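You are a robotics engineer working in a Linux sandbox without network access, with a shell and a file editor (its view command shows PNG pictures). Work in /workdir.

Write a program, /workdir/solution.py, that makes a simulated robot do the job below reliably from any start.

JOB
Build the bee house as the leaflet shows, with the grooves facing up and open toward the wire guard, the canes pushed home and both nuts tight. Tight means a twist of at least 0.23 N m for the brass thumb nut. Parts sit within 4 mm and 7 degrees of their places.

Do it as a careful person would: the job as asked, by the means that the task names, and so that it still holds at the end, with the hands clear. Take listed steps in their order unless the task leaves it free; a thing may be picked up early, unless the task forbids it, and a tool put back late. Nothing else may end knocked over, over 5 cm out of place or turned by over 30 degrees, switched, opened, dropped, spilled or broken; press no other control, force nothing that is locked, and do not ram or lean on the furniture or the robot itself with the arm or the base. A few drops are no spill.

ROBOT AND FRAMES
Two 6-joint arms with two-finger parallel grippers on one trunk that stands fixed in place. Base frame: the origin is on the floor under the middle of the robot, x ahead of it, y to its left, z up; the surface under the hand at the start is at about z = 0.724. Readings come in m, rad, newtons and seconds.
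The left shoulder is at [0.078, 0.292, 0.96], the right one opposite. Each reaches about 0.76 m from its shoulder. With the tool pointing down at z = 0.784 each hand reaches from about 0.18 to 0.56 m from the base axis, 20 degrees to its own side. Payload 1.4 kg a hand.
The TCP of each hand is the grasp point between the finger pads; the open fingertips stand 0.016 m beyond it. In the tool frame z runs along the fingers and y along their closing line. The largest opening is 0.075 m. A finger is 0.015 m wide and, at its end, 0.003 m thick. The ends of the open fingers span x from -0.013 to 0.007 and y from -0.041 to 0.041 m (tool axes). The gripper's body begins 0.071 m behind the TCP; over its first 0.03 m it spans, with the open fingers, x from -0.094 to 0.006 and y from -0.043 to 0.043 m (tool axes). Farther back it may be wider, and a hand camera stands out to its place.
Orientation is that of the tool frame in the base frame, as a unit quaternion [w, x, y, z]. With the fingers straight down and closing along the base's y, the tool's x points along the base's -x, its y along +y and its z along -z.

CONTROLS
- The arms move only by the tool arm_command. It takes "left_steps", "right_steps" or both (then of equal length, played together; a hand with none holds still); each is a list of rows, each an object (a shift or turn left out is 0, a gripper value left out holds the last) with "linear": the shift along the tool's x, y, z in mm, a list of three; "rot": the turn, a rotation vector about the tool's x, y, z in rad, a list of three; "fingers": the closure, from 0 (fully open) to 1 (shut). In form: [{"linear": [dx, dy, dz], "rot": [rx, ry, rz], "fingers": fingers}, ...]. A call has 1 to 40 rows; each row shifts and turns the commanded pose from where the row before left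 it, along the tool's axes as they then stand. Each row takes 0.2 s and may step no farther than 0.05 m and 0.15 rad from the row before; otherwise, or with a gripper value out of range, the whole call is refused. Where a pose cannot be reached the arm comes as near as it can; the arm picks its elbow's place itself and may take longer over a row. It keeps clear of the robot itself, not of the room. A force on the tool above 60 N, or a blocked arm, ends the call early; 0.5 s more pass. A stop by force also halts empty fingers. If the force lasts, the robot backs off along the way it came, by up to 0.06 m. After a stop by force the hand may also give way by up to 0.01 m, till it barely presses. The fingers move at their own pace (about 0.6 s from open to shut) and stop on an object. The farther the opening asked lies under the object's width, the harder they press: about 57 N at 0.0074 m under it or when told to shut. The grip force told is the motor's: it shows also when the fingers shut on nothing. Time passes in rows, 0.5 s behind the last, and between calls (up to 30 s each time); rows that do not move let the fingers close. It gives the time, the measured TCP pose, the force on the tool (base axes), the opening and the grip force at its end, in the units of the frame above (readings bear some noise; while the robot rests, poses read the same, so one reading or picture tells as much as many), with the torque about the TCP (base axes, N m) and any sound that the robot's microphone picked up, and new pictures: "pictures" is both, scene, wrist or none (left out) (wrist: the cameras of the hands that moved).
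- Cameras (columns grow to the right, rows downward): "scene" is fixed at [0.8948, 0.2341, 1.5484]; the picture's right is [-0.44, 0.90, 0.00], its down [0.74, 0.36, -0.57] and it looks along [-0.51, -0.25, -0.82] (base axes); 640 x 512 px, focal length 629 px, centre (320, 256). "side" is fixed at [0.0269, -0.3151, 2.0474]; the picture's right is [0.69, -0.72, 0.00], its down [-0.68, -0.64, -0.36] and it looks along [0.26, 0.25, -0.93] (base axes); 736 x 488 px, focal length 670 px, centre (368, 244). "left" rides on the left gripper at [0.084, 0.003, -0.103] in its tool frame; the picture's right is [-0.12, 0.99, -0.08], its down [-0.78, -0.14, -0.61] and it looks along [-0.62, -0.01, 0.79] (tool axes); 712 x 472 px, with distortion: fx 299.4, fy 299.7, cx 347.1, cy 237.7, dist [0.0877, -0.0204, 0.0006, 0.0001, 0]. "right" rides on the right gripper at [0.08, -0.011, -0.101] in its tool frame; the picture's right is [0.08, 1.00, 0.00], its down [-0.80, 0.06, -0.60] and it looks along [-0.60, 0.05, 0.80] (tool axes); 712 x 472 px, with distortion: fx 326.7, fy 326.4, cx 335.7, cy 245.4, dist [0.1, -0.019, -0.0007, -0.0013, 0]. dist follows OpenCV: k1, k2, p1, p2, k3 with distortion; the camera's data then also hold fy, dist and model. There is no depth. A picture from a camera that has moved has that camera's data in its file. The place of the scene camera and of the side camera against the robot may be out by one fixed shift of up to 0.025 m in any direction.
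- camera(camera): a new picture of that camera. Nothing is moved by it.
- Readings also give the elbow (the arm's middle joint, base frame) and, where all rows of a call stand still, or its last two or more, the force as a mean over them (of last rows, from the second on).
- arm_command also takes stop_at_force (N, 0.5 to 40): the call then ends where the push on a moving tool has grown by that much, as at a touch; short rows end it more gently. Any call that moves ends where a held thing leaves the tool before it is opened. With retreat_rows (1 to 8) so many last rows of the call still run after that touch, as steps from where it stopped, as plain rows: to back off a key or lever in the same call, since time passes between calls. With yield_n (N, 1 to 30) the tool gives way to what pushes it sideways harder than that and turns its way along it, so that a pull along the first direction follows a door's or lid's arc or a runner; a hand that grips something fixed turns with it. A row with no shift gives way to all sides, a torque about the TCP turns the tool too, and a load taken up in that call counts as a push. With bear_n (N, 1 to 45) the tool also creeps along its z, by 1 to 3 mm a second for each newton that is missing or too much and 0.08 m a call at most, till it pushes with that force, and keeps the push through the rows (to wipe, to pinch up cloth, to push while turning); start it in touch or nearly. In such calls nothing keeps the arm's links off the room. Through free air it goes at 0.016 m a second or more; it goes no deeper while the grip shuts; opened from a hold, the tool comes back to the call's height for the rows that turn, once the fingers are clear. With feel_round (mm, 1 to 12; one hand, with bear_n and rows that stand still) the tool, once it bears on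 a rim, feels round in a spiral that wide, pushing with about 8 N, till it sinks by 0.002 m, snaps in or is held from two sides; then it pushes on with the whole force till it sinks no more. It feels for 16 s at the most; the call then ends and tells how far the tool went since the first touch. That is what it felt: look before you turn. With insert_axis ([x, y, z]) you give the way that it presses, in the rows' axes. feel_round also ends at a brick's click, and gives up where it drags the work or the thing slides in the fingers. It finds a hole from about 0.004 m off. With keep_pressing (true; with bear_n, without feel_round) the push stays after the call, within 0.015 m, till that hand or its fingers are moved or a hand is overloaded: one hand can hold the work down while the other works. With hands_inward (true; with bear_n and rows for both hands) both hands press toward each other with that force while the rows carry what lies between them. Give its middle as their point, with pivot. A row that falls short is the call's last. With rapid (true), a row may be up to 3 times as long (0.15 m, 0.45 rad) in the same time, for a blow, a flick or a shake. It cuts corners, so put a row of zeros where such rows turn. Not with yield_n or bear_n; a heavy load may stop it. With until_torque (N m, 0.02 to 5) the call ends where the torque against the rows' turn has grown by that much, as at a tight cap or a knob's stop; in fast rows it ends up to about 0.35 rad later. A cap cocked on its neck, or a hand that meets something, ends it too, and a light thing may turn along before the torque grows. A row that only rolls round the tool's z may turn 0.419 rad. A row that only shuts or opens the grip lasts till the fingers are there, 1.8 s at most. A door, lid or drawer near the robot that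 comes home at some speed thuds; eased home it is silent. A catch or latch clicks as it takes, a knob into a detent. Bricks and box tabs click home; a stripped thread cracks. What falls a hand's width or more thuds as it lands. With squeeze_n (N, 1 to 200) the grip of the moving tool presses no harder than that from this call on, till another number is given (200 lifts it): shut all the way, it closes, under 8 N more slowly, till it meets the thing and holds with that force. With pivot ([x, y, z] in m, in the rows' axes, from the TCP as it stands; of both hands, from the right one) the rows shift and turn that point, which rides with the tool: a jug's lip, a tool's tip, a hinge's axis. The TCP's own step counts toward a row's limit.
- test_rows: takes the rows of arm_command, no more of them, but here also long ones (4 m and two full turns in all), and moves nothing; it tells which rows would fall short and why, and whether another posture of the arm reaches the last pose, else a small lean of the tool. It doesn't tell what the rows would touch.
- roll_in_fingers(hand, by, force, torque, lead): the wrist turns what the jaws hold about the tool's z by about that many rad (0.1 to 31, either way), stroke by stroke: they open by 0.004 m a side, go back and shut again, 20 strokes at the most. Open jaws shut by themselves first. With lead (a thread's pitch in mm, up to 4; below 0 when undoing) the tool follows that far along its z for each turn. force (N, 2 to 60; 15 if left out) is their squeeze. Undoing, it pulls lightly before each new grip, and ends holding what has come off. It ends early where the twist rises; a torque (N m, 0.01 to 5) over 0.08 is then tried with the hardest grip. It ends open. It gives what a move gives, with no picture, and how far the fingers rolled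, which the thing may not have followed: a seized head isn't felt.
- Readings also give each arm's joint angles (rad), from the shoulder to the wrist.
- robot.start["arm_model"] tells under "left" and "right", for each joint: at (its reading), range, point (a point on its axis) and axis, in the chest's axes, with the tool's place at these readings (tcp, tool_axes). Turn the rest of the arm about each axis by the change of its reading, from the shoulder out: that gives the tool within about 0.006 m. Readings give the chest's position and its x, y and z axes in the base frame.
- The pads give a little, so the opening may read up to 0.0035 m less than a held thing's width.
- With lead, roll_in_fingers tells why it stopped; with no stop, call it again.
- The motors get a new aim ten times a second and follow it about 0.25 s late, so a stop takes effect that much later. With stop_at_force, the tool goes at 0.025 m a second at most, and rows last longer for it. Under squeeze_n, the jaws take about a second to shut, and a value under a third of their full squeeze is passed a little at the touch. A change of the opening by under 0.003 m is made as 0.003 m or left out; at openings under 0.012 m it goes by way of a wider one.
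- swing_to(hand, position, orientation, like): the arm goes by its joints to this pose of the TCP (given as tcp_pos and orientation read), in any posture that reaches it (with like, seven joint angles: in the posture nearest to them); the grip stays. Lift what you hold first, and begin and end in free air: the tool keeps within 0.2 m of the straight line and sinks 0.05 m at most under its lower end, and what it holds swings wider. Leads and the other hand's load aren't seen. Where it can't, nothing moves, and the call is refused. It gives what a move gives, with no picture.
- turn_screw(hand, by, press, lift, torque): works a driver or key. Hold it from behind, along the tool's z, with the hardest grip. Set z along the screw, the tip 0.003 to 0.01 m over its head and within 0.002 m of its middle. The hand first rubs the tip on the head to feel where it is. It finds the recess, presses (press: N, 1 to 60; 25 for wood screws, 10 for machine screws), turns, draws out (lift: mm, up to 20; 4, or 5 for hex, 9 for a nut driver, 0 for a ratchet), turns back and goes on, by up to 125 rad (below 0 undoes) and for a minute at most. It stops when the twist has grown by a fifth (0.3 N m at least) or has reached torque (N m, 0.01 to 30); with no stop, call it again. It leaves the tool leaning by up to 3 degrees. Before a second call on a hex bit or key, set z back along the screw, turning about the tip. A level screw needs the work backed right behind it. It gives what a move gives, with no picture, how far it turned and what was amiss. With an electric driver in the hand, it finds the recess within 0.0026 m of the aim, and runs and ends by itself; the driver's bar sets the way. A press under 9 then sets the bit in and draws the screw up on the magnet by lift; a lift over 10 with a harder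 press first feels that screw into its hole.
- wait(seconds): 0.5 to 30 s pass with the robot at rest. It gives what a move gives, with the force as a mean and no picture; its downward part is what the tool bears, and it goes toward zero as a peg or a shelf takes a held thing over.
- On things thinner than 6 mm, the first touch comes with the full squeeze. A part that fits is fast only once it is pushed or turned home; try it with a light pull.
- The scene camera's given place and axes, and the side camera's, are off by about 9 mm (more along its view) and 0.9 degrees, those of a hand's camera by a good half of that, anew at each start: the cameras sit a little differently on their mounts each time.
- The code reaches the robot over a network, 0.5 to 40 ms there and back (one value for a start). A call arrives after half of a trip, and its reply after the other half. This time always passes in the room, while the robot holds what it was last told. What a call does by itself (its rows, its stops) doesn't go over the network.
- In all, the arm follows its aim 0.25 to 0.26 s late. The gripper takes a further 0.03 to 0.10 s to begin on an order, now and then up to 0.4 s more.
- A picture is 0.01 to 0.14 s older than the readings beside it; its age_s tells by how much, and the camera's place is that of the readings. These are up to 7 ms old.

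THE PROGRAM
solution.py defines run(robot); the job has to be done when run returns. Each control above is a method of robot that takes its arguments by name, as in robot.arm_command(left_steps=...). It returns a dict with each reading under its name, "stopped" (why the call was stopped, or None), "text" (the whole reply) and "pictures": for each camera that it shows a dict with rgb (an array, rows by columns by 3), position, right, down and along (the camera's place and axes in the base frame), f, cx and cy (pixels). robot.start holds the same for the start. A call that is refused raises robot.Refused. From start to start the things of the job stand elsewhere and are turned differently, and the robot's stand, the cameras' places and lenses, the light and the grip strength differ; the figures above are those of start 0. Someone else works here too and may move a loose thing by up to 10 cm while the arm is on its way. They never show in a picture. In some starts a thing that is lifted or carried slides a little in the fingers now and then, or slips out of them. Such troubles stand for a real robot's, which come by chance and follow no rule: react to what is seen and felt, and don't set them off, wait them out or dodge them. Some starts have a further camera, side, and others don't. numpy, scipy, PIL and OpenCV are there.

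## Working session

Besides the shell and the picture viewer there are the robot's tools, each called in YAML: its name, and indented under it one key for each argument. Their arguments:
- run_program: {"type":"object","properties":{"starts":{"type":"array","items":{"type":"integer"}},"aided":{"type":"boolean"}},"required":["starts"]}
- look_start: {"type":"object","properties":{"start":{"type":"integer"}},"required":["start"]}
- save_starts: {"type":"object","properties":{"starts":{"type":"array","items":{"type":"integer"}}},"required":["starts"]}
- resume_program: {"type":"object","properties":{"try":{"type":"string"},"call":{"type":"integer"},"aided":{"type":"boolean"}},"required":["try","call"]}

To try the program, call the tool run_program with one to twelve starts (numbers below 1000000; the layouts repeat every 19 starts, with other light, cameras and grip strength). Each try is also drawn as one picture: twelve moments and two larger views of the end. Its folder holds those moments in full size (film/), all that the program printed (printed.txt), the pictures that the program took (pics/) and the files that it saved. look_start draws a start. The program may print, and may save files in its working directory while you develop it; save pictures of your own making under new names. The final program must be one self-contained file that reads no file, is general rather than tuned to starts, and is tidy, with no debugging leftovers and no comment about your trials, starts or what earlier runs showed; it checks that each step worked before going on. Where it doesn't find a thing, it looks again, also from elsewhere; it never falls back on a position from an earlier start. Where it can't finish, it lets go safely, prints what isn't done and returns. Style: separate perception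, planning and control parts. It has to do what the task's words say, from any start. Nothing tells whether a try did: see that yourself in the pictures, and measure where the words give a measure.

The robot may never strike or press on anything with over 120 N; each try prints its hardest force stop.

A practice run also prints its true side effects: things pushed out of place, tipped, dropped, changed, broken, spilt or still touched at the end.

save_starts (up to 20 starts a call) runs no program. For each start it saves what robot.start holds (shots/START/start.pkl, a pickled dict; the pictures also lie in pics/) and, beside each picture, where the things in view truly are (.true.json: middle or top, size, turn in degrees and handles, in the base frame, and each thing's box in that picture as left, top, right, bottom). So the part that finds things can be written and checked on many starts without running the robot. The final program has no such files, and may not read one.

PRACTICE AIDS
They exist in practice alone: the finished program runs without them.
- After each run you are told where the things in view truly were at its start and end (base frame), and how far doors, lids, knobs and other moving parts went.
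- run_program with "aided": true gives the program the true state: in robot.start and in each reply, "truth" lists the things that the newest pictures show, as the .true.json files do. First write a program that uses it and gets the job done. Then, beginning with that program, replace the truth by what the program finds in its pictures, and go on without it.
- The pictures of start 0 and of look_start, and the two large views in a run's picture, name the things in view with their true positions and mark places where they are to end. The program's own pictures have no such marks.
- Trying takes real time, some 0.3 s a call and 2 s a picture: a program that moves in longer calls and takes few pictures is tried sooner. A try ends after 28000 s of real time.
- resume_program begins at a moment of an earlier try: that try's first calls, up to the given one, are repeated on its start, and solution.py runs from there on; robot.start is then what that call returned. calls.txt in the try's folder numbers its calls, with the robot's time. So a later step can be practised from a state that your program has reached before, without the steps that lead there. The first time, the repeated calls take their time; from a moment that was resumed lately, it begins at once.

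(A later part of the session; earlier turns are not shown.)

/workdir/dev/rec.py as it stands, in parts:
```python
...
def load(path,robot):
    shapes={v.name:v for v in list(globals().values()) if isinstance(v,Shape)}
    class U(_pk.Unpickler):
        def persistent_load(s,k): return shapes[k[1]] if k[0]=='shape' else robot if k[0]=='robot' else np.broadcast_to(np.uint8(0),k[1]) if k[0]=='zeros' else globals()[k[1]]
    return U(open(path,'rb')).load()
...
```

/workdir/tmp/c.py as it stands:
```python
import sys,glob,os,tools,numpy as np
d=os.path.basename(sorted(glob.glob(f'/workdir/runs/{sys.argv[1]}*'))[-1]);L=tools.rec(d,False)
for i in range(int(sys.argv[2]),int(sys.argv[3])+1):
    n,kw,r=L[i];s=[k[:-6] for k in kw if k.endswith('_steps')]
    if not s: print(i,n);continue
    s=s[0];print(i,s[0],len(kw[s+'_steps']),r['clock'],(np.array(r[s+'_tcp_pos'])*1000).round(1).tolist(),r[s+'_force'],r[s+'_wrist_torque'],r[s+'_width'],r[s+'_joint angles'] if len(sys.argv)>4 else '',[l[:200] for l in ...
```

```bash
cd /workdir && ./tr 067_start166 | grep "detect nut" | head -1; ./tr 067_start166 | grep -v "worth\|trim" | awk '$1>=331' | grep -v "detect nut 0" | grep -v " look " | head -20| cut -c1-140; ./tr 067_start166 | grep "^33[2-5] .*look\|^35[2-8] .*look" | cut -c1-140; python3 - <<'P'
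import json,glob
for s in (14,):
    T={}
    for f in glob.glob(f'/workdir/shots/{s}/pics/*.true.json'):
        for t in json.load(open(f))['things']:
            if 'nut' in t['name'] or 'roof' in t['name']: T[tuple(t['centre'])]=t['name']
    print(T)
P
./ov 067_start166 0.44 o0332_l o0334_l o0352_l o0358_l 2>&1 | tail -1;  ls runs/067_start166 | grep "^o03[345]" | tr '\n' ' '
```

```text
8 detect nut 2 [0.83 0.81]
331    placed 0.77 [-0.75 -0.43 0.49 -0.06 -0.18 0.19]
331 PLAN nut left 0.30 [302.3 416.4 -0.03] [0.00 60.0 0.00]
351 SETBACK no nut is to be seen
351 PLAN nut left 0.47 [302.3 416.4 -0.03] [0.00 120.0 0.00]
358    candidate 0.68 99.70 10.61 [260.8 317.2 725.7 -118.8 90.8 -1.5]
358    candidate 0.66 100.06 9.66 [260.8 317.2 725.7 61.0 -91.0 3.5]
358 detect fallen nut 10.61 [260.8 317.2 725.7 -118.8 90.8 -1.5] 714.76
358 SETBACK the nut has been moved
358 SETBACK the nut cannot be set upright
358 SETBACK the nut cannot be set upright
358 SETBACK the nut cannot be set upright
358 SETBACK the nut cannot be set upright
358 SETBACK the nut cannot be set upright
358 SETBACK the nut cannot be set upright
358 Traceback Traceback (most recent call last):
  File "solution.py", line 2395, in main
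    builder.build()
    ~~~~~~~~~~~~~^^
  File "solution.py", line 2371, in build
    self.persist(self.advance, goals)
332     look l [-1.7 -1.4 -1.5] *nuut:0.07/58 nuut:0.78/50
333     look l [-1.4 -0.97 -1.4] *nuut:0.08/59 nuut:0.78/50
334     look l [-0.48 0.05 -0.33] nuut:0.80/54
335     look l [-0.77 0.19 -0.42] nuut:0.82/52 flor:0.69/65 roof:0.66/35 wird:0.68/51
352     look l [-0.80 -1.4 -0.16] *nuut:0.14/59 nuut:0.85/61
353     look l [-0.64 -0.95 -0.20] *nuut:0.10/58 nuut:0.85/61
354     look l [-0.19 0.22 -0.15] nuut:0.81/54
355     look l [-0.42 0.79 -0.32] nuut:0.81/52 flor:0.71/51 wird:0.61/46 roof:0.65/19
356     look l [0.02 -0.04 -0.69] roof:0.78/121 nuut:0.80/48 flor:0.68/100 wird:0.69/57 shll:0.52/49
357     look l [0.04 -0.78 -0.59] nuut:0.84/42
358     look l [-0.05 -0.04 0.05] nuut:0.81/44
{}
o0331_l.jpg o0331_r.jpg o0332_l.jpg o0333_l.jpg o0334_l.jpg o0335_l.jpg o0336_l.jpg o0337_l.jpg o0338_l.jpg o0339_l.jpg o0340_l.jpg o0341_l.jpg o0342_l.jpg o0343_l.jpg o0344_r.jpg o0345_r.jpg o0346_r.jpg o0347_r.jpg o0348_r.jpg o0349_r.jpg o0350_r.jpg o0351_r.jpg o0352_l.jpg o0353_l.jpg o0354_l.jpg o0355_l.jpg o0356_l.jpg o0357_l.jpg o0358_l.jpg 
```

```bash
cd /workdir && ./ov 067_start166 0.44 o0332_l o0334_l o0335_l o0336_l o0337_l o0358_l
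```

```text
(no output)
```

View /workdir/tmp/a.png

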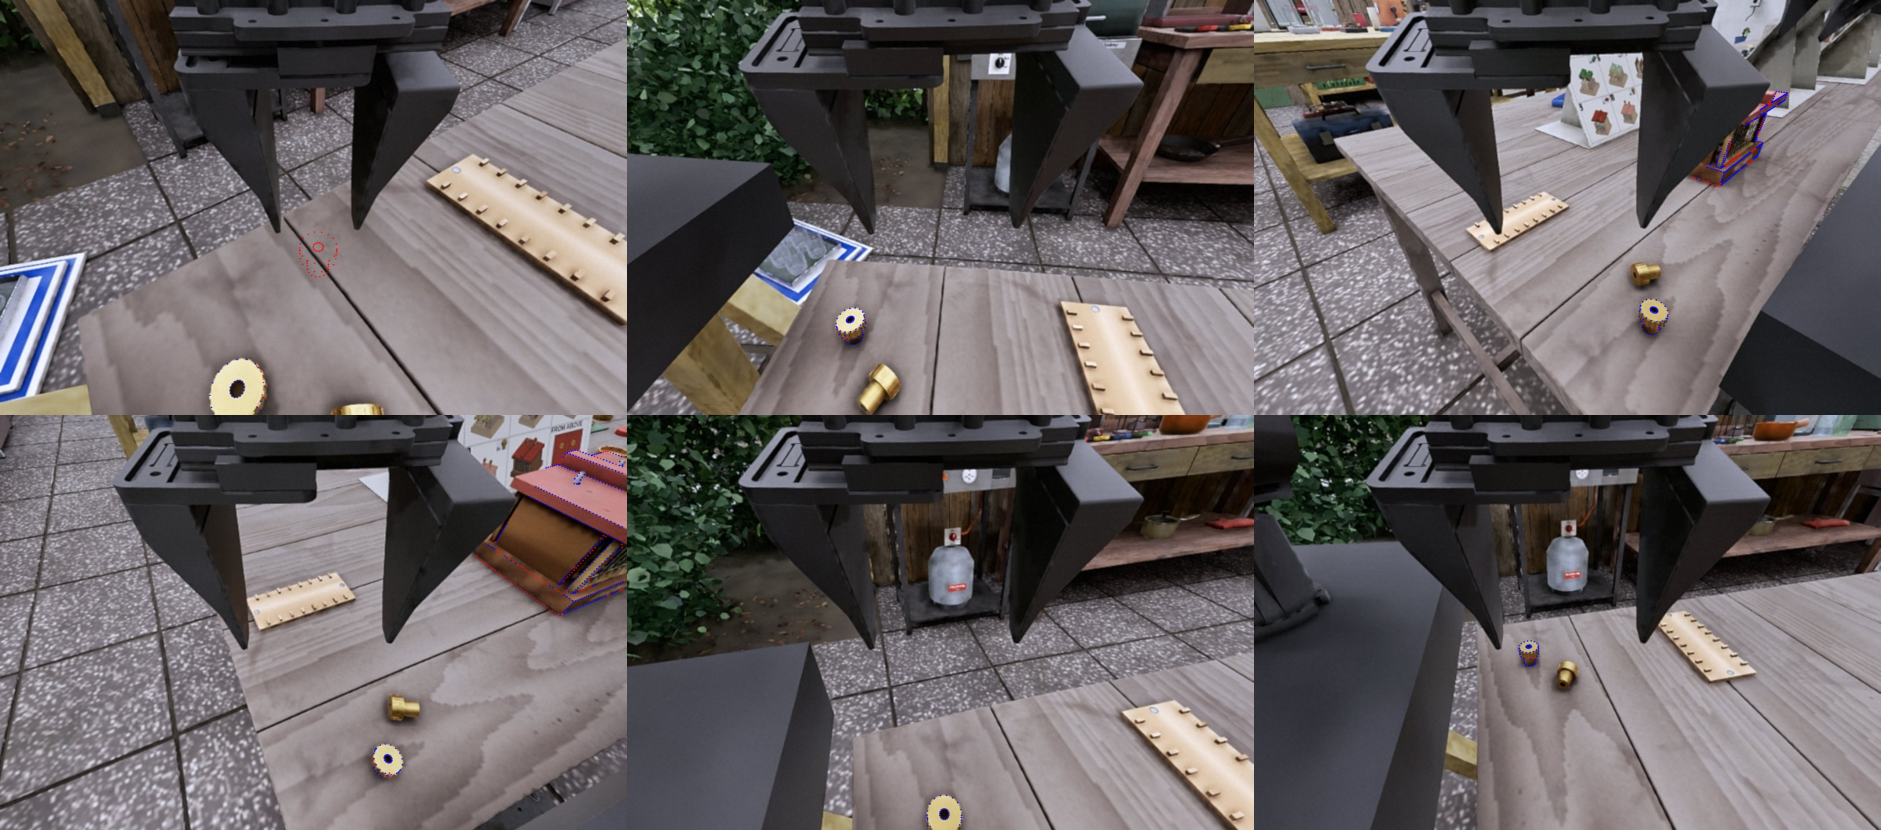

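```bash
cd /workdir && ./tr 067_start166 | awk '$1<331' | grep "nuut\|PLAN\|clearing" | sed -E 's/look ([lr]) \[[^]]*\]/\1/; s/ \*?(flor|roof|cack|daay|paay|shll|loll|wird|wack|cane|lend):[0-9./]*//g' | awk '$1>=140 && $1<=250' | cut -c1-110
```

```text
145 PLAN cane block left 8.47 [253.9 329.0 8.7] [20.3 -0.00 -15.0]
146     l nuut:0.76/56 nuut:0.81/50
149     l nuut:0.78/58
153     l nuut:0.83/68
153 PLAN cane block left 0.39 [345.6 370.2 63.3] [-3.1 -0.00 20.0]
154     l nuut:0.78/69
157     l nuut:0.80/70
166 clearing 0 0.02
166 clearing 0 0.02
176 PLAN cane left 1.05 [456.5 344.7 1.4] [-43.6 -0.00 10.0]
190 PLAN cane left 1.09 [456.0 378.6 1.1] [-43.6 -0.00 10.0]
205 PLAN cane left 1.25 [455.7 408.8 1.0] [-43.6 -0.00 10.0]
220 PLAN cane left 1.38 [447.6 313.8 0.74] [-43.6 -0.00 10.0]
235 clearing 0 0.02
235 clearing 0 0.02
245 PLAN short wall right 2.68 [462.3 -253.4 0.90] [-3.1 -0.00 20.0]
```

```bash
cd /workdir && ./ov 067_start166 0.44 o0146_l o0149_l o0150_l o0153_l o0154_l o0157_l; ./tr 067_start166 | grep -v "worth\|trim" | awk '$1>=145 && $1<=153' | cut -c1-150; ./py tmp/c.py 067_start166 146 153
```

```text
145     look r [-0.50 1.0 -0.94] *flor:0.90/126 *cack:0.91/111 paay:0.88/186 roof:0.82/244 shll:0.85/72
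145    placed 0.91 [-0.92 0.36 0.67 0.14 -0.46 -0.26]
145 PLAN cane block left 8.47 [253.9 329.0 8.7] [20.3 -0.00 -15.0]
146     look l [-1.7 -0.99 -0.41] *cack:0.95/133 cane:0.20/36 roof:0.87/123 nuut:0.76/56 nuut:0.81/50
147    at grip [0.32 -1.0 1.0]
148    width 44.10
149     look l [-1.6 -1.2 -0.47] *cack:0.94/122 cane:0.19/36 cane:0.07/17 roof:0.84/145 nuut:0.78/58
150     look l [-1.0 -1.6 -0.72] *cack:0.94/122 cane:0.81/81 cane:0.85/75 roof:0.68/129 cane:0.81/83
153     look l [-0.91 -0.55 -1.3] *cack:0.95/134 roof:0.70/116 cane:0.83/83 cane:0.83/81 nuut:0.83/68
153 PLAN cane block left 0.39 [345.6 370.2 63.3] [-3.1 -0.00 20.0]
146 l 10 393.8 [267.4, 334.8, 777.6] [-1.5, -1.1, -0.3] [0.01, -0.03, 0.01] 0.0581  []
147 l 6 395.7 [269.5, 334.6, 736.4] [0.4, -0.4, 0.0] [-0.02, 0.03, 0.01] 0.0581  []
148 l 1 397.1 [269.0, 334.6, 736.0] [1.0, -0.6, 0.3] [-0.03, 0.02, -0.01] 0.0441  []
149 l 5 398.7 [271.0, 334.3, 771.1] [0.6, 0.5, -0.6] [0.01, 0.03, 0.03] 0.0441  []
150 l 13 403.5 [349.9, 390.0, 768.8] [-1.2, -0.7, 0.1] [0.01, -0.02, 0.02] 0.0441  []
151 l 6 405.5 [349.5, 391.7, 736.0] [-0.8, -0.1, 0.1] [-0.02, 0.03, 0.01] 0.0441  []
152 l 1 406.4 [349.1, 391.6, 734.9] [0.4, -0.7, 0.7] [0.02, 0.02, -0.02] 0.0581  []
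153 l 5 407.9 [352.4, 392.0, 777.6] [0.1, 0.4, -1.4] [0.0, 0.0, 0.0] 0.0581  []
```

View /workdir/tmp/a.png

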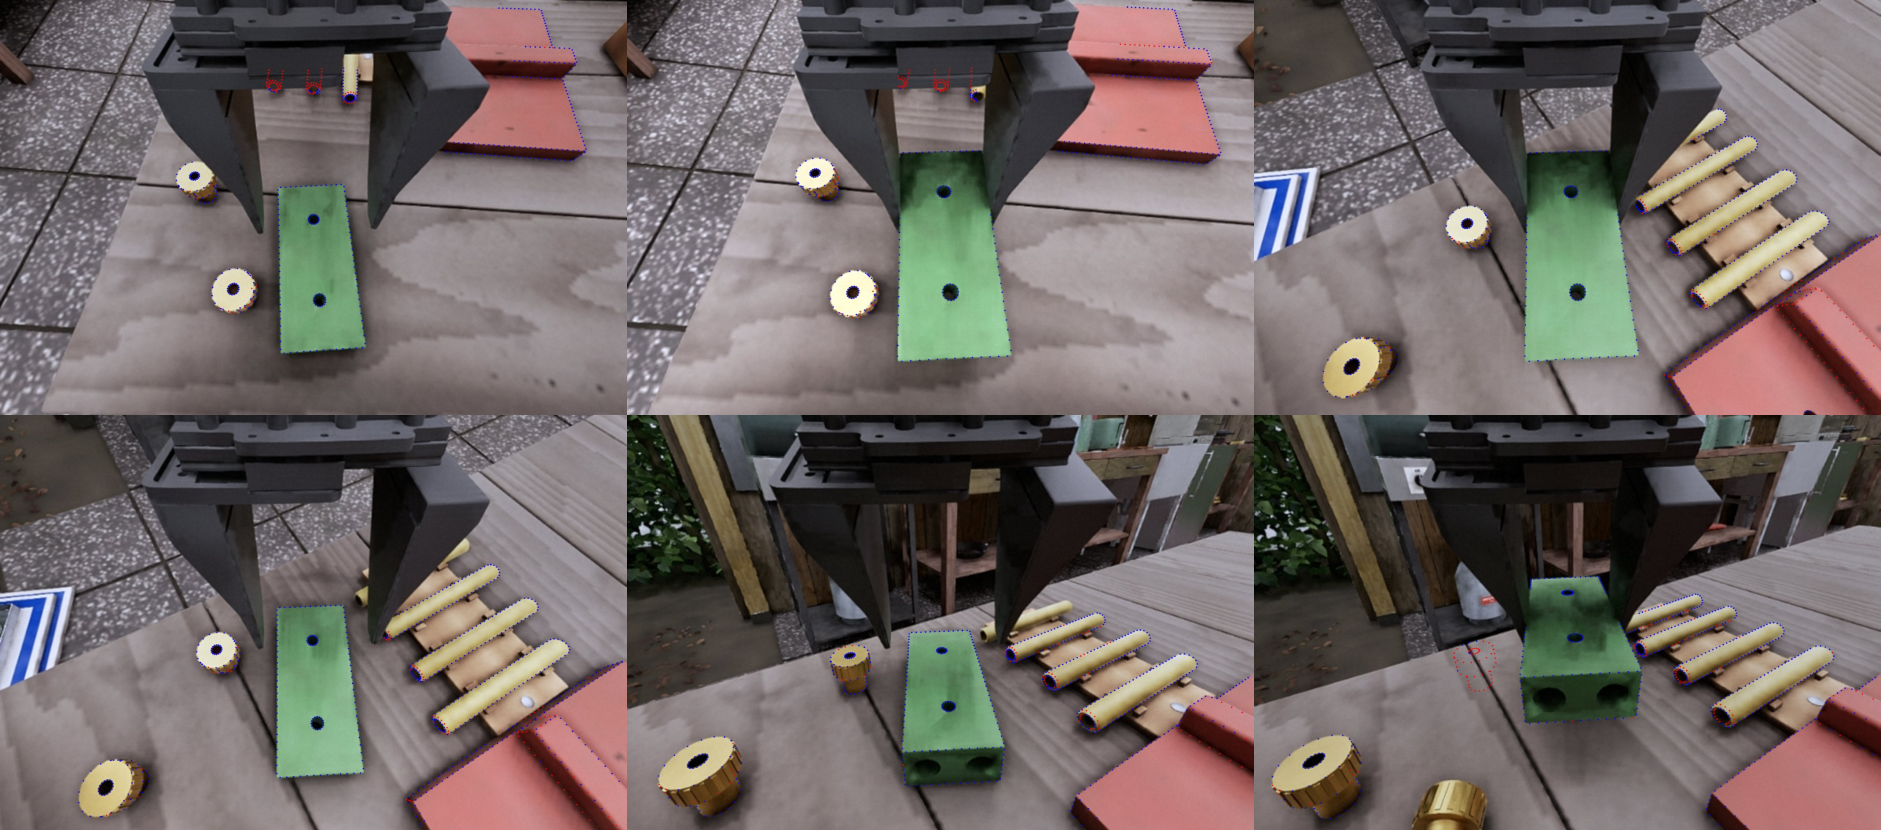

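```bash
cd /workdir && wc -l src/* && cat src/70_job*
```

```text
   220 src/10_geometry.py
   319 src/20_shapes.py
   298 src/30_perception.py
   138 src/35_calibration.py
   258 src/40_room.py
   565 src/50_planning.py
   109 src/60_hand.py
   494 src/70_job.py
  2401 total


# =============================================================================
# Control: the job
# =============================================================================

SURVEY = {
    "left": [(290, 130, 930, 0, -15), (400, 150, 930, -10, 5), (290, 330, 930, 0, -20), (300, 250, 930, 55, 5),
             (440, 340, 930, 0, 0), (400, 330, 920, -60, 15), (300, 360, 930, -10, 20), (500, 300, 930, 0, 15)],
    "right": [(250, -240, 950, -50, 10), (250, -245, 930, 0, -12), (380, -170, 930, -10, 0), (330, -170, 920, 60, 10),
              (290, -70, 930, 0, -15), (400, -70, 930, 10, 10), (350, -100, 920, -45, 20), (300, -170, 930, 0, 20)],
}


def survey(robot, hands):
    """Views of the whole table from both hands."""
    views = [hand.view for hand in hands]
    for places in zip(*(SURVEY[hand.side] for hand in hands)):
        rows = [hand.rows(hand.paced(hand.joints_for(straight(hand.pose, pose(*place) @ DOWN)), 230))
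                for hand, place in zip(hands, places)]
        count = max(map(len, rows)) + 1
        reply = robot.arm_command(pictures="wrist", **{
            hand.side + "_steps": some + [{"linear": [0, 0, 0]}] * (count - len(some)) for hand, some in zip(hands, rows)})
        for hand in hands:
            hand.read(reply)
            views.append(View(hand.picture, hand.arm, hand.joints, hand.width))
    return views


class Builder:
    """Carries out the steps with both hands, looking before and after each."""

    PATIENCE = 7  # setbacks that one step may have
    FREE_TURNS = 4.5  # turns that a nut surely runs before it meets the roof
    TIGHT = 0.36  # N m as the wrist reads it, with room for the friction of its joint

    def __init__(self, robot):
        self.robot = robot
        self.hands = [Hand(robot, side) for side in ("left", "right")]
        self.room = Room(survey(robot, self.hands))
        self.planner = Planner(self.room, self.hands)
        self.steps = leaflet_steps()
        self.free_turns = {}

    @property
    def floor(self):
        return self.room.all(FLOOR)[0]

    def look(self, hands, doubts):
        """Corrects the hands, their loads and the parts in view by a picture from each hand."""
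        for hand in hands:
            picture = hand.picture or self.robot.camera(camera=hand.side)["pictures"][hand.side]
            hand.view = View(picture, hand.arm, hand.joints, hand.width, self.planner.other(hand).solids)
            hand.drift, hand.picture = np.eye(4), None
            if hand.held:
                hand.held.attach(hand.view)
        headings = {part: part.pose[:3, 0] for part in [*doubts, *(hand.held for hand in hands if hand.held)]}
        fit = self.room.observe([hand.view for hand in hands], doubts)
        for hand in hands:
            hand.drift = twist(untwist(hand.view.pose @ inverse(hand.arm.tool(hand.joints) @ hand.arm.mount())))
            if hand.held:
                hand.held.attach(hand)
        trace_look(self, hands, doubts, fit)
        for part, heading in headings.items():
            if dot(heading, part.pose[:3, 0]) < (0.98 if part.parent in hands else 0):
                raise Setback(f"the {part.shape.name} is turned otherwise than planned")
        return fit

    def travel(self, hand, tool, width=None, picture=False):
        """Takes a hand to a pose by a free way; the other hand makes room if it has to."""
        near = self.planner.berth(hand, arm_solids(hand.arm, hand.arm.joints(tool), tool, OPEN, hand.load)[None])[0] < 30
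        way = None if near else self.planner.route(hand, tool, width or hand.width)
        if way is None:
            if tool is not self.planner.homes[hand]:
                self.park(self.planner.other(hand))
            way = self.planner.route(hand, tool, width or hand.width)
        if way is None:
            raise Setback(f"no free way for the {hand.side} hand")
        hand.fly(way, width, picture=picture)

    def park(self, hand):
        if norm((hand.pose - self.planner.homes[hand])[:3, 3]) > 20:
            self.travel(hand, self.planner.homes[hand])

    def watch(self, hand, point, parts, skip=0, height=70):
        """Brings a hand's camera to where it sees these parts; tells whether there is such a place."""
        for tool in self.planner.viewpoints(hand, point, parts, height)[skip:skip + 3]:
            if norm((tool - hand.pose)[:3, 3]) < 30 and np.trace(tool[:3, :3].T @ hand.pose[:3, :3]) > 2.95:
                return True
            if self.planner.route(hand, tool, hand.width) is not None:
                self.travel(hand, tool, None if hand.held else OPEN, picture=True)
                return True
        return False

    def search(self, shape, near=(400, 0)):
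        """Looks for one more part of a shape: from three sides round a place, then all over the table."""
        places = np.array(list(itertools.product((250, 450, 650), range(-480, 480, 190))))
        places = sorted(places[self.planner.inland(places) > -120], key=lambda place: norm(place - near))
        views = []
        for number, place in enumerate(np.array([near] * 3 + places)):
            ghosts = [Part(shape, pose(*place + offset, self.room.table)) for offset in itertools.product((-70, 0, 70), repeat=2)]
            for hand in sorted(self.hands, key=lambda hand: norm(hand.arm.base[:2] - place)):
                if not hand.held and self.watch(hand, ghosts[4].middle, ghosts, skip=6 * number * (number < 3), height=160):
                    self.look([hand], {})
                    views, area = views[-2:] + [hand.view], (place - 140, place + 140)
                    found = len(views) > 1 and self.room.detect_fallen(shape, views, *area)
                    if found := found or number > 1 and self.room.detect(shape, views, 1, *area):
                        self.room.resolve(found, views)
                        return found[0]
                    break
        raise Setback(f"no {shape.name} is to be seen")

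    def find_again(self, part):
        """Searches for a part that is not where it was; what it carries has gone with it."""
        family, parts, clutter = self.room.family(part), self.room.parts, self.room.clutter
        self.room.parts = [other for other in parts if other not in family]
        self.room.clutter = np.concatenate([clutter, solids_of(family)])
        try:
            found = self.search(assembly(part, family), part.middle[:2])
        finally:
            self.room.parts, self.room.clutter = parts, clutter
        part.pose, part.direction_proof, part.failed_grasps = found.pose, found.direction_proof, []

    def confirm(self, hand, part):
        """Looks at a resting part; if it is not where it was, it is searched for."""
        doubt = (1, 0.5, 0, 3, 0, 0.5) if part.parent else (15, 2, 0, 0, 0, 1) if part.shape is CANE else NUDGED
        if self.look([hand], {part: TUMBLED if part.face else doubt}).quality(part) < 0.5:
            self.relocate([hand], part.parent or part)

    def check_house(self, eyes, doubts=()):
        doubts = {self.floor: NUDGED, **dict(doubts)}
        if (fit := self.look(eyes, doubts)).quality(self.floor, unseen=1.0) >= 0.5:
            return fit
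        self.relocate(eyes, self.floor)
        return self.look(eyes, doubts)

    def relocate(self, eyes, part):
        if self.look(eyes, {part: PUSHED}).quality(part) < 0.55:
            self.find_again(part)
            raise Setback(f"the {part.shape.name} has been moved")

    def grip(self, hand, part, grasp, skew=0):
        """Looks at a part from just above and shuts the fingers on it; a grasp counts as failed until it holds."""
        opening = opening_for(part.shape, skew)
        part.failed_grasps.append(grasp)
        self.travel(hand, shift(z=42) @ part.pose @ grasp, opening, picture=True)
        self.confirm(hand, part)
        tool = part.pose @ grasp
        hand.glide(shift(z=30) @ tool, tool)
        trace("   at grip", (inverse(tool) @ hand.pose)[:3, 3])
        hand.set_width(0)
        trace("   width", hand.width)
        if not grasps_on(part.shape, part.face).holds(hand.width):
            hand.set_width(opening)
            hand.glide(shift(z=42) @ tool)
            raise Setback(f"the grasp of the {part.shape.name} failed")
        part.failed_grasps.pop()

    def pick(self, hand, part, grasp, skew=0):
        self.grip(hand, part, grasp, skew)
        hand.held, hand.held_width, part.pose = part, hand.width, part.pose @ swivel(grasp, skew)
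        part.attach(hand)
        part.local = shift(y=-transform(inverse(hand.pose), part.middle)[1]) @ part.local
        unsure = bool(skew) or part.shape is BLOCK
        hand.glide(shift(z=100 if part.shape in WALLS else 35) @ hand.pose, speed=120, picture=unsure)
        if unsure:
            self.look([hand], {})

    def let_go(self, hand, parent, width, *way):
        hand.set_width(width)
        hand.held.attach(parent)
        hand.held = None
        hand.glide(*way, speed=140, picture=True)

    def put_down(self, hand, spot):
        part = hand.held
        self.travel(hand, shift(z=35) @ spot @ inverse(part.local), picture=True)
        self.look([hand], {})
        tool = spot @ inverse(part.local)
        hand.glide(shift(z=25) @ tool, shift(z=-1.5) @ tool)
        self.let_go(hand, None, GRASPS[part.shape].opening, shift(z=42) @ tool)
        part.pose = spot
        self.confirm(hand, part)

    def move(self, part, hand, grasp, spot):
        self.pick(hand, part, grasp)
        self.put_down(hand, spot)

    def shove(self, hand, part, touch, run_up, move):
        """Pushes a flat part over the table with the shut fingers."""
        self.travel(hand, shift(z=40) @ part.pose @ touch, 0, picture=True)
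        self.confirm(hand, part)
        tool = part.pose @ touch
        hand.glide(shift(z=30) @ tool, tool)
        hand.glide(move @ run_up @ tool, speed=60)
        part.pose = shift(*transform(hand.pose - run_up @ tool, 16 * Z)[:2]) @ part.pose
        trace("   slid", hand.force, coordinates(part.pose))
        hand.glide(part.pose @ touch, shift(z=40) @ part.pose @ touch, picture=True)
        self.relocate([hand], part)
        trace("   slid", coordinates(part.pose))

    def offset(self, part, goal):
        """How far a part is out of its seat along the way, and its miss across it (floor's axes)."""
        miss = (inverse(self.floor.pose) @ part.pose - goal.seat)[:3, 3]
        return miss @ goal.way_out, miss - (miss @ goal.way_out) * goal.way_out

    def tool_at(self, hand, goal, distance):
        return self.floor.pose @ goal.at(distance) @ inverse(hand.held.local)

    def pass_gate(self, hand, goal, gate, eyes):
        """Takes the held part through a gate; while it is held up, it is drawn back, looked at and tried again."""
        part = hand.held
        on_rod = part.shape not in (CANE, *WALLS)
        ends = np.outer([-1, 1], X * (ROD_X * (part.shape is not NUT) if on_rod else part.shape.bounds[1, 0]))

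        def lag_behind(frame):
            return (transform(inverse(self.floor.pose) @ part.pose - frame, ends) @ goal.way_out).max()

        for attempt in range(18 if on_rod else 7):
            if attempt == (1 if part.shape is CANE else 4):
                self.add_witness(eyes, part)
            doubts = {part: SLID_IN_HAND} if attempt and len(eyes) > 1 and part.shape not in (NUT, ROOF) else {}
            way = entry(goal, gate, unit(-part.local[0, :3] * [1, 1, 0]), attempt)
            if (attempt % 3 == 1 if on_rod else attempt) or (attempt == 0 and part.shape in (ROOF, NUT, *WALLS)):
                hand.glide(self.floor.pose @ shift(*7 * goal.way_out) @ way[0] @ inverse(part.local), picture=True)
                self.check_house(eyes, doubts)
                trace("   before", coordinates(inverse(self.floor.pose @ shift(*7 * goal.way_out) @ way[0]) @ part.pose))
                if lag_behind(way[0]) > 20:
                    break
            tools = self.floor.pose @ way @ inverse(part.local)
            hand.glide(shift(*rotate(self.floor.pose, 4 * goal.way_out)) @ tools[0], tools[0])
            if norm(hand.force) < 3:
                hand.trim()
            hand.play(hand.joints_for(tools), picture=not on_rod)
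            if not on_rod:
                self.check_house(eyes)
            trace("   fed", attempt, lag_behind(way[-1]), self.offset(part, goal)[1], hand.force)
            if lag_behind(way[-1]) < (6 if part.shape is CANE else 4.5):
                return
            hand.glide(shift(*rotate(self.floor.pose, 8 * goal.way_out)) @ hand.pose)
        hand.glide(self.tool_at(hand, goal, goal.clear))
        raise Setback(f"the {part.shape.name} does not go in")

    def add_witness(self, eyes, part):
        """Lets the other hand look on too; tells whether it has joined."""
        other = self.planner.other(eyes[0])
        if joins := other not in eyes and self.watch(other, (part.middle + self.floor.middle) / 2, [part, self.floor]):
            eyes.append(other)
        return joins

    def push_home(self, goal):
        """Pushes a part into its seat with the shut fingers, and looks where it ends."""
        hand, tool = self.planner.push(goal.part, goal)

        def tool_at(distance):
            return self.floor.pose @ goal.at(distance) @ tool

        self.travel(hand, tool_at(max(goal.gap + 16, goal.slack + 10)), 0, picture=True)
        self.inspect([hand], goal, 1)
        hand.glide(tool_at(-10), speed=45, picture=True)
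        goal.part.local = goal.seat
        self.check_house([hand])
        lag = max(transform(hand.pose - tool_at(0), 16 * Z) @ rotate(self.floor.pose, goal.way_out), 0)
        trace("   pushed", transform(hand.pose - tool_at(0), 16 * Z), hand.force)
        goal.part.local = goal.at(lag)
        hand.glide(tool_at(lag + 22), picture=True)
        self.inspect([hand], goal, 0.2 if goal.shape in WALLS else 5)

    def inspect(self, eyes, goal, doubt):
        """Looks where a part sits that has been let go; along its way it may be off by the doubt."""
        part = goal.part
        fit = self.check_house(eyes, {part: np.r_[np.where(goal.way_out, doubt, 1), 1, min(doubt, 3), 1]})
        trace("   placed", fit.quality(part), coordinates(inverse(goal.seat) @ part.local))
        if fit.found[part] < 0.45 * fit.seen[part] - 5:
            part.attach(None)
            goal.part = None
            self.find_again(part)
            raise Setback(f"the {part.shape.name} has not stayed in its place")

    def seat(self, goal):
        """Makes sure that a fitted part is home; if it will not go, it counts as loose again."""
        for limit in (2, 2.5, 3):
            if goal.gap > limit:
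                self.push_home(goal)
        if goal.gap > 4:
            goal.part.attach(None)
            goal.part = None
            raise Setback(f"the {goal.shape.name} does not go home")

    def fit(self, hand, goal):
        """Brings the held part into its seat and lets go of it."""
        part = hand.held
        risk = self.planner.fitting(hand, part, goal, inverse(part.local)[None])
        part.local = part.local @ inverse(alike_turns(part.shape)[risk.argmin()])
        self.travel(hand, self.tool_at(hand, goal, goal.clear), picture=True)
        eyes = [hand]
        if part.shape in (ROOF, NUT):
            self.add_witness(eyes, part)
        if self.check_house(eyes).quality(part) < 0.5 and self.add_witness(eyes, part):
            self.check_house(eyes, {part: SLID_IN_HAND})
        trace("   hover", coordinates(inverse(self.floor.pose @ goal.at(goal.clear)) @ part.pose), "grasp", coordinates(inverse(part.local) @ DOWN))
        for gate in goal.gates:
            self.pass_gate(hand, goal, gate, eyes)
        distance = self.planner.release_distance(hand, goal)
        distance = max(distance + 4, 40) if part.shape is CANE else distance - 0.5
        hand.glide(self.tool_at(hand, goal, distance))
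        trace("   release", distance, *self.offset(part, goal), hand.force)
        away = shift(z=ROD_TOP + 35 - transform(inverse(self.floor.pose), hand.pose[:3, 3])[2]) @ hand.pose
        self.let_go(hand, self.floor, GRASPS[part.shape].width + 7, away)
        goal.part, part.local = part, goal.at(distance * (part.shape is CANE))
        self.inspect(eyes, goal, 5 + goal.gap / 5)

    def bring_floor_near(self, place):
        """Clears a work place and slides the house toward it."""
        def near(aim):
            return norm((coordinates(self.floor.pose)[[0, 1, 3]] - aim) @ np.linalg.inv(WORK_SPREAD)) < 1.4

        for hand in self.hands:
            if hand.held:
                self.put_down(hand, self.planner.resting_place(hand))
        for nut in self.room.loose(NUT):
            if move := not nut.face and self.planner.clearing(nut):
                self.move(nut, *move)
        end = place
        for _ in range(6):
            if near(end):
                return
            frames, end = self.planner.floor_path(place)
            if near(end):
                return
            hand, grasp, count = self.planner.stroke(frames)
            trace("stroke", hand.side, coordinates(grasp @ DOWN), count)
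            self.park(self.planner.other(hand))
            self.drag(hand, grasp, frames[1:count])

    def drag(self, hand, grasp, frames):
        """Slides the house along some poses, pushing on where its friction holds the soft arm back."""
        self.grip(hand, self.floor, grasp)
        self.floor.attach(hand)
        tools, force = frames @ inverse(self.floor.local), np.zeros(3)
        try:
            hand.glide(*tools, speed=70)
            while norm(miss := transform(tools[-1] - hand.pose, 9 * Z) * [1, 1, 0]) > 6 and norm(force) < 9:
                trace("   dragged", hand.force, force, miss)
                force += unit(miss) * min(0.17 * norm(miss), 5)
                hand.glide(tools[-1], speed=50, force=force)
            trace("   dragged", hand.force, force, miss)
            hand.glide(hand.pose)
        finally:
            x, y, _, yaw = coordinates(self.floor.pose @ shift(z=70))[:4]
            self.floor.local, self.floor.parent = pose(x, y, frames[0, 2, 3], yaw), None
            hand.set_width(GRASPS[FLOOR].opening)
        hand.glide(shift(z=75) @ hand.pose, picture=True)
        self.relocate([hand], self.floor)
        trace("   floor", coordinates(self.floor.pose))

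    def turn(self, hand, tools, firm):
        """Turns a nut by one stroke; tells the largest twist and the last pose that was reached.

        A firm stroke bears down, so that the house stays put, and goes in steps that shorten as the twist rises.
        """
        hand.set_width(0, squeeze_n=200 if firm else 15)
        path, done, twists = hand.pressing(hand.joints_for(tools), -Z * (14 if firm else 3)), 0, [0.0]
        held = GRASPS[NUT].holds(hand.width)
        while held and done < len(path) - 1 and twists[-1] < self.TIGHT and np.sum(np.array(twists) > 0.2) < 7:
            count = len(path) if not firm else 3 if done and twists[-1] < 0.12 else 1
            start, done = done, min(done + count, len(path) - 1)
            hand.play(path[[start, *range(start, done + 1)]])
            twists.append(hand.torque)
            trace("   turned", firm, done, hand.torque, hand.force)
        hand.glide(hand.pose)
        hand.set_width(GRASPS[NUT].width + 11, squeeze_n=200)
        if not held:
            raise Setback("the grasp of the nut failed")
        return max(twists), done

    def tighten(self, nut):
        """Runs a nut down with a light grip, then turns it firmly until the wrist feels enough twist."""
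        hand, stroke = self.planner.sweep(nut)
        self.park(self.planner.other(hand))
        self.travel(hand, shift(*nut.pose[:3, 3] + 40 * Z) @ stroke[0], GRASPS[NUT].opening, picture=True)
        self.check_house([hand])
        hand.glide(shift(*nut.pose[:3, 3] + 25 * Z) @ stroke[0], shift(*nut.pose[:3, 3]) @ stroke[0], picture=True)
        slips, largest = 0, 0.0
        for _ in range(600 // len(stroke)):
            self.check_house([hand], {nut: ON_THREAD})
            gap, tools = nut.local[2, 3] - WALL_TOP - ROOF.level, shift(*nut.pose[:3, 3]) @ stroke
            trace("  nut", hand.side, len(stroke), gap, (hand.pose - tools[0])[:3, 3], coordinates(self.floor.pose)[[0, 1, 3]])
            firm = self.free_turns[nut] <= 0 or gap < 1 or largest > 0.1
            self.free_turns[nut] = 0 if firm else self.free_turns[nut] - len(stroke) / 50
            largest, done = self.turn(hand, tools, firm)
            hand.play(hand.joints_for(tools[done::-1]), picture=True)
            hand.trim()
            slips += firm and largest > 0.8 * self.TIGHT
            if firm and largest >= self.TIGHT or slips == 2:
                return hand.glide(shift(z=35) @ tools[0])
        raise Setback("the nut does not get tight")

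    def take_next(self, goals):
        """Takes up a part for one of these goals, or first sets it upright or brings it within reach."""
        for part in self.room.parts:
            if part.face and not part.parent:
                return self.move(part, *self.planner.righting(part))
        cost, _, part, hand, grasp = self.planner.choose(goals)
        trace("PLAN", part.shape.name, hand.side, cost, coordinates(part.pose)[[0, 1, 3]], coordinates(grasp @ DOWN)[[0, 3, 4]])
        risk = self.planner.taking(hand, part, part.pose, grasp[None])[0] if cost < np.inf else cost
        if risk > 7 and part.shape in FLAT_PARTS:
            remedies = {self.pick: self.planner.skewed_grasp(part), self.shove: self.planner.shove(part)}
            remedy, (effort, helper, *plan) = min(remedies.items(), key=lambda item: item[1][0])
            if effort < risk:
                trace("slide", remedy.__name__, risk, effort, helper.side, plan[-1][:2, 3] if len(plan) > 2 else plan[-1], coordinates(part.pose @ plan[0] @ DOWN))
                return remedy(helper, part, *plan)
        if cost == np.inf:
            if part in self.room.astray:
                self.find_again(part)
            raise Setback(f"the {part.shape.name} is out of reach")
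        self.pick(hand, part, grasp)

    def advance(self, goals):
        """Reaches one of these goals and takes it off the list."""
        for _ in range(12):
            for goal in goals:
                if goal.part:
                    self.seat(goal)
                    return goals.remove(goal)
            hand = next((hand for hand in self.hands if hand.held), None)
            if not hand:
                self.take_next(goals)
                continue
            goal, spot = self.planner.destination(hand, goals)
            if spot is None:
                self.fit(hand, goal)
            else:
                self.put_down(hand, spot)
        raise Setback(f"no grasp suits the {goals[0].shape.name}")

    def take_stock(self):
        """Searches for what has slipped out of a hand or has not been seen yet."""
        for hand in self.hands:
            if hand.held and hand.width < hand.held_width / 2:
                part, hand.held = hand.held, None
                part.attach(None)
                self.find_again(part)
        while missing := self.room.missing():
            self.search(missing[0])

    def persist(self, task, *arguments):
        """Carries out a task, trying it again after a setback."""
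        for self.planner.setbacks in range(self.PATIENCE + 1):
            save(self)
            try:
                self.take_stock()
                return task(*arguments)
            except (Setback, self.robot.Refused) as setback:
                trace("SETBACK", setback)
                if self.planner.setbacks == self.PATIENCE:
                    raise Setback(setback) from None

    def build(self):
        for goals in filter(None, self.steps):
            if goals[0].shape in WORK_PLACES:
                self.persist(self.bring_floor_near, WORK_PLACES[goals[0].shape])
            while goals:
                self.persist(self.advance, goals)
        nuts = self.room.all(NUT)
        self.free_turns = dict.fromkeys(nuts, self.FREE_TURNS)
        for nut in nuts + nuts[:1]:
            self.persist(self.tighten, nut)

    def withdraw(self):
        """Sets down what the hands still hold and takes them clear."""
        for hand in self.hands:
            with contextlib.suppress(Setback):
                if hand.held:
                    self.put_down(hand, self.planner.resting_place(hand))
            with contextlib.suppress(Setback):
                if hand.held:
                    hand.glide(shift(z=self.room.table - hand.held.solids[..., 2].min()) @ hand.pose, stop_at_force=6)
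            with contextlib.suppress(Setback):
                if hand.held:
                    self.let_go(hand, None, GRASPS[hand.held.shape].opening, shift(z=60) @ hand.pose)
                self.park(hand)


def run(robot):
    builder = Builder(robot)
    try:
        builder.build()
        print("The bee house is built and both nuts are tight.")
    except Exception as reason:
        left = [f"fitting a {goal.shape.name}" for goals in builder.steps for goal in goals] + ["tightening the nuts"]
        print(f"Stopped: {reason}. Not done: {', '.join(dict.fromkeys(left))}.")
        trace("Traceback", _tb.format_exc(-3))
    builder.withdraw()
```

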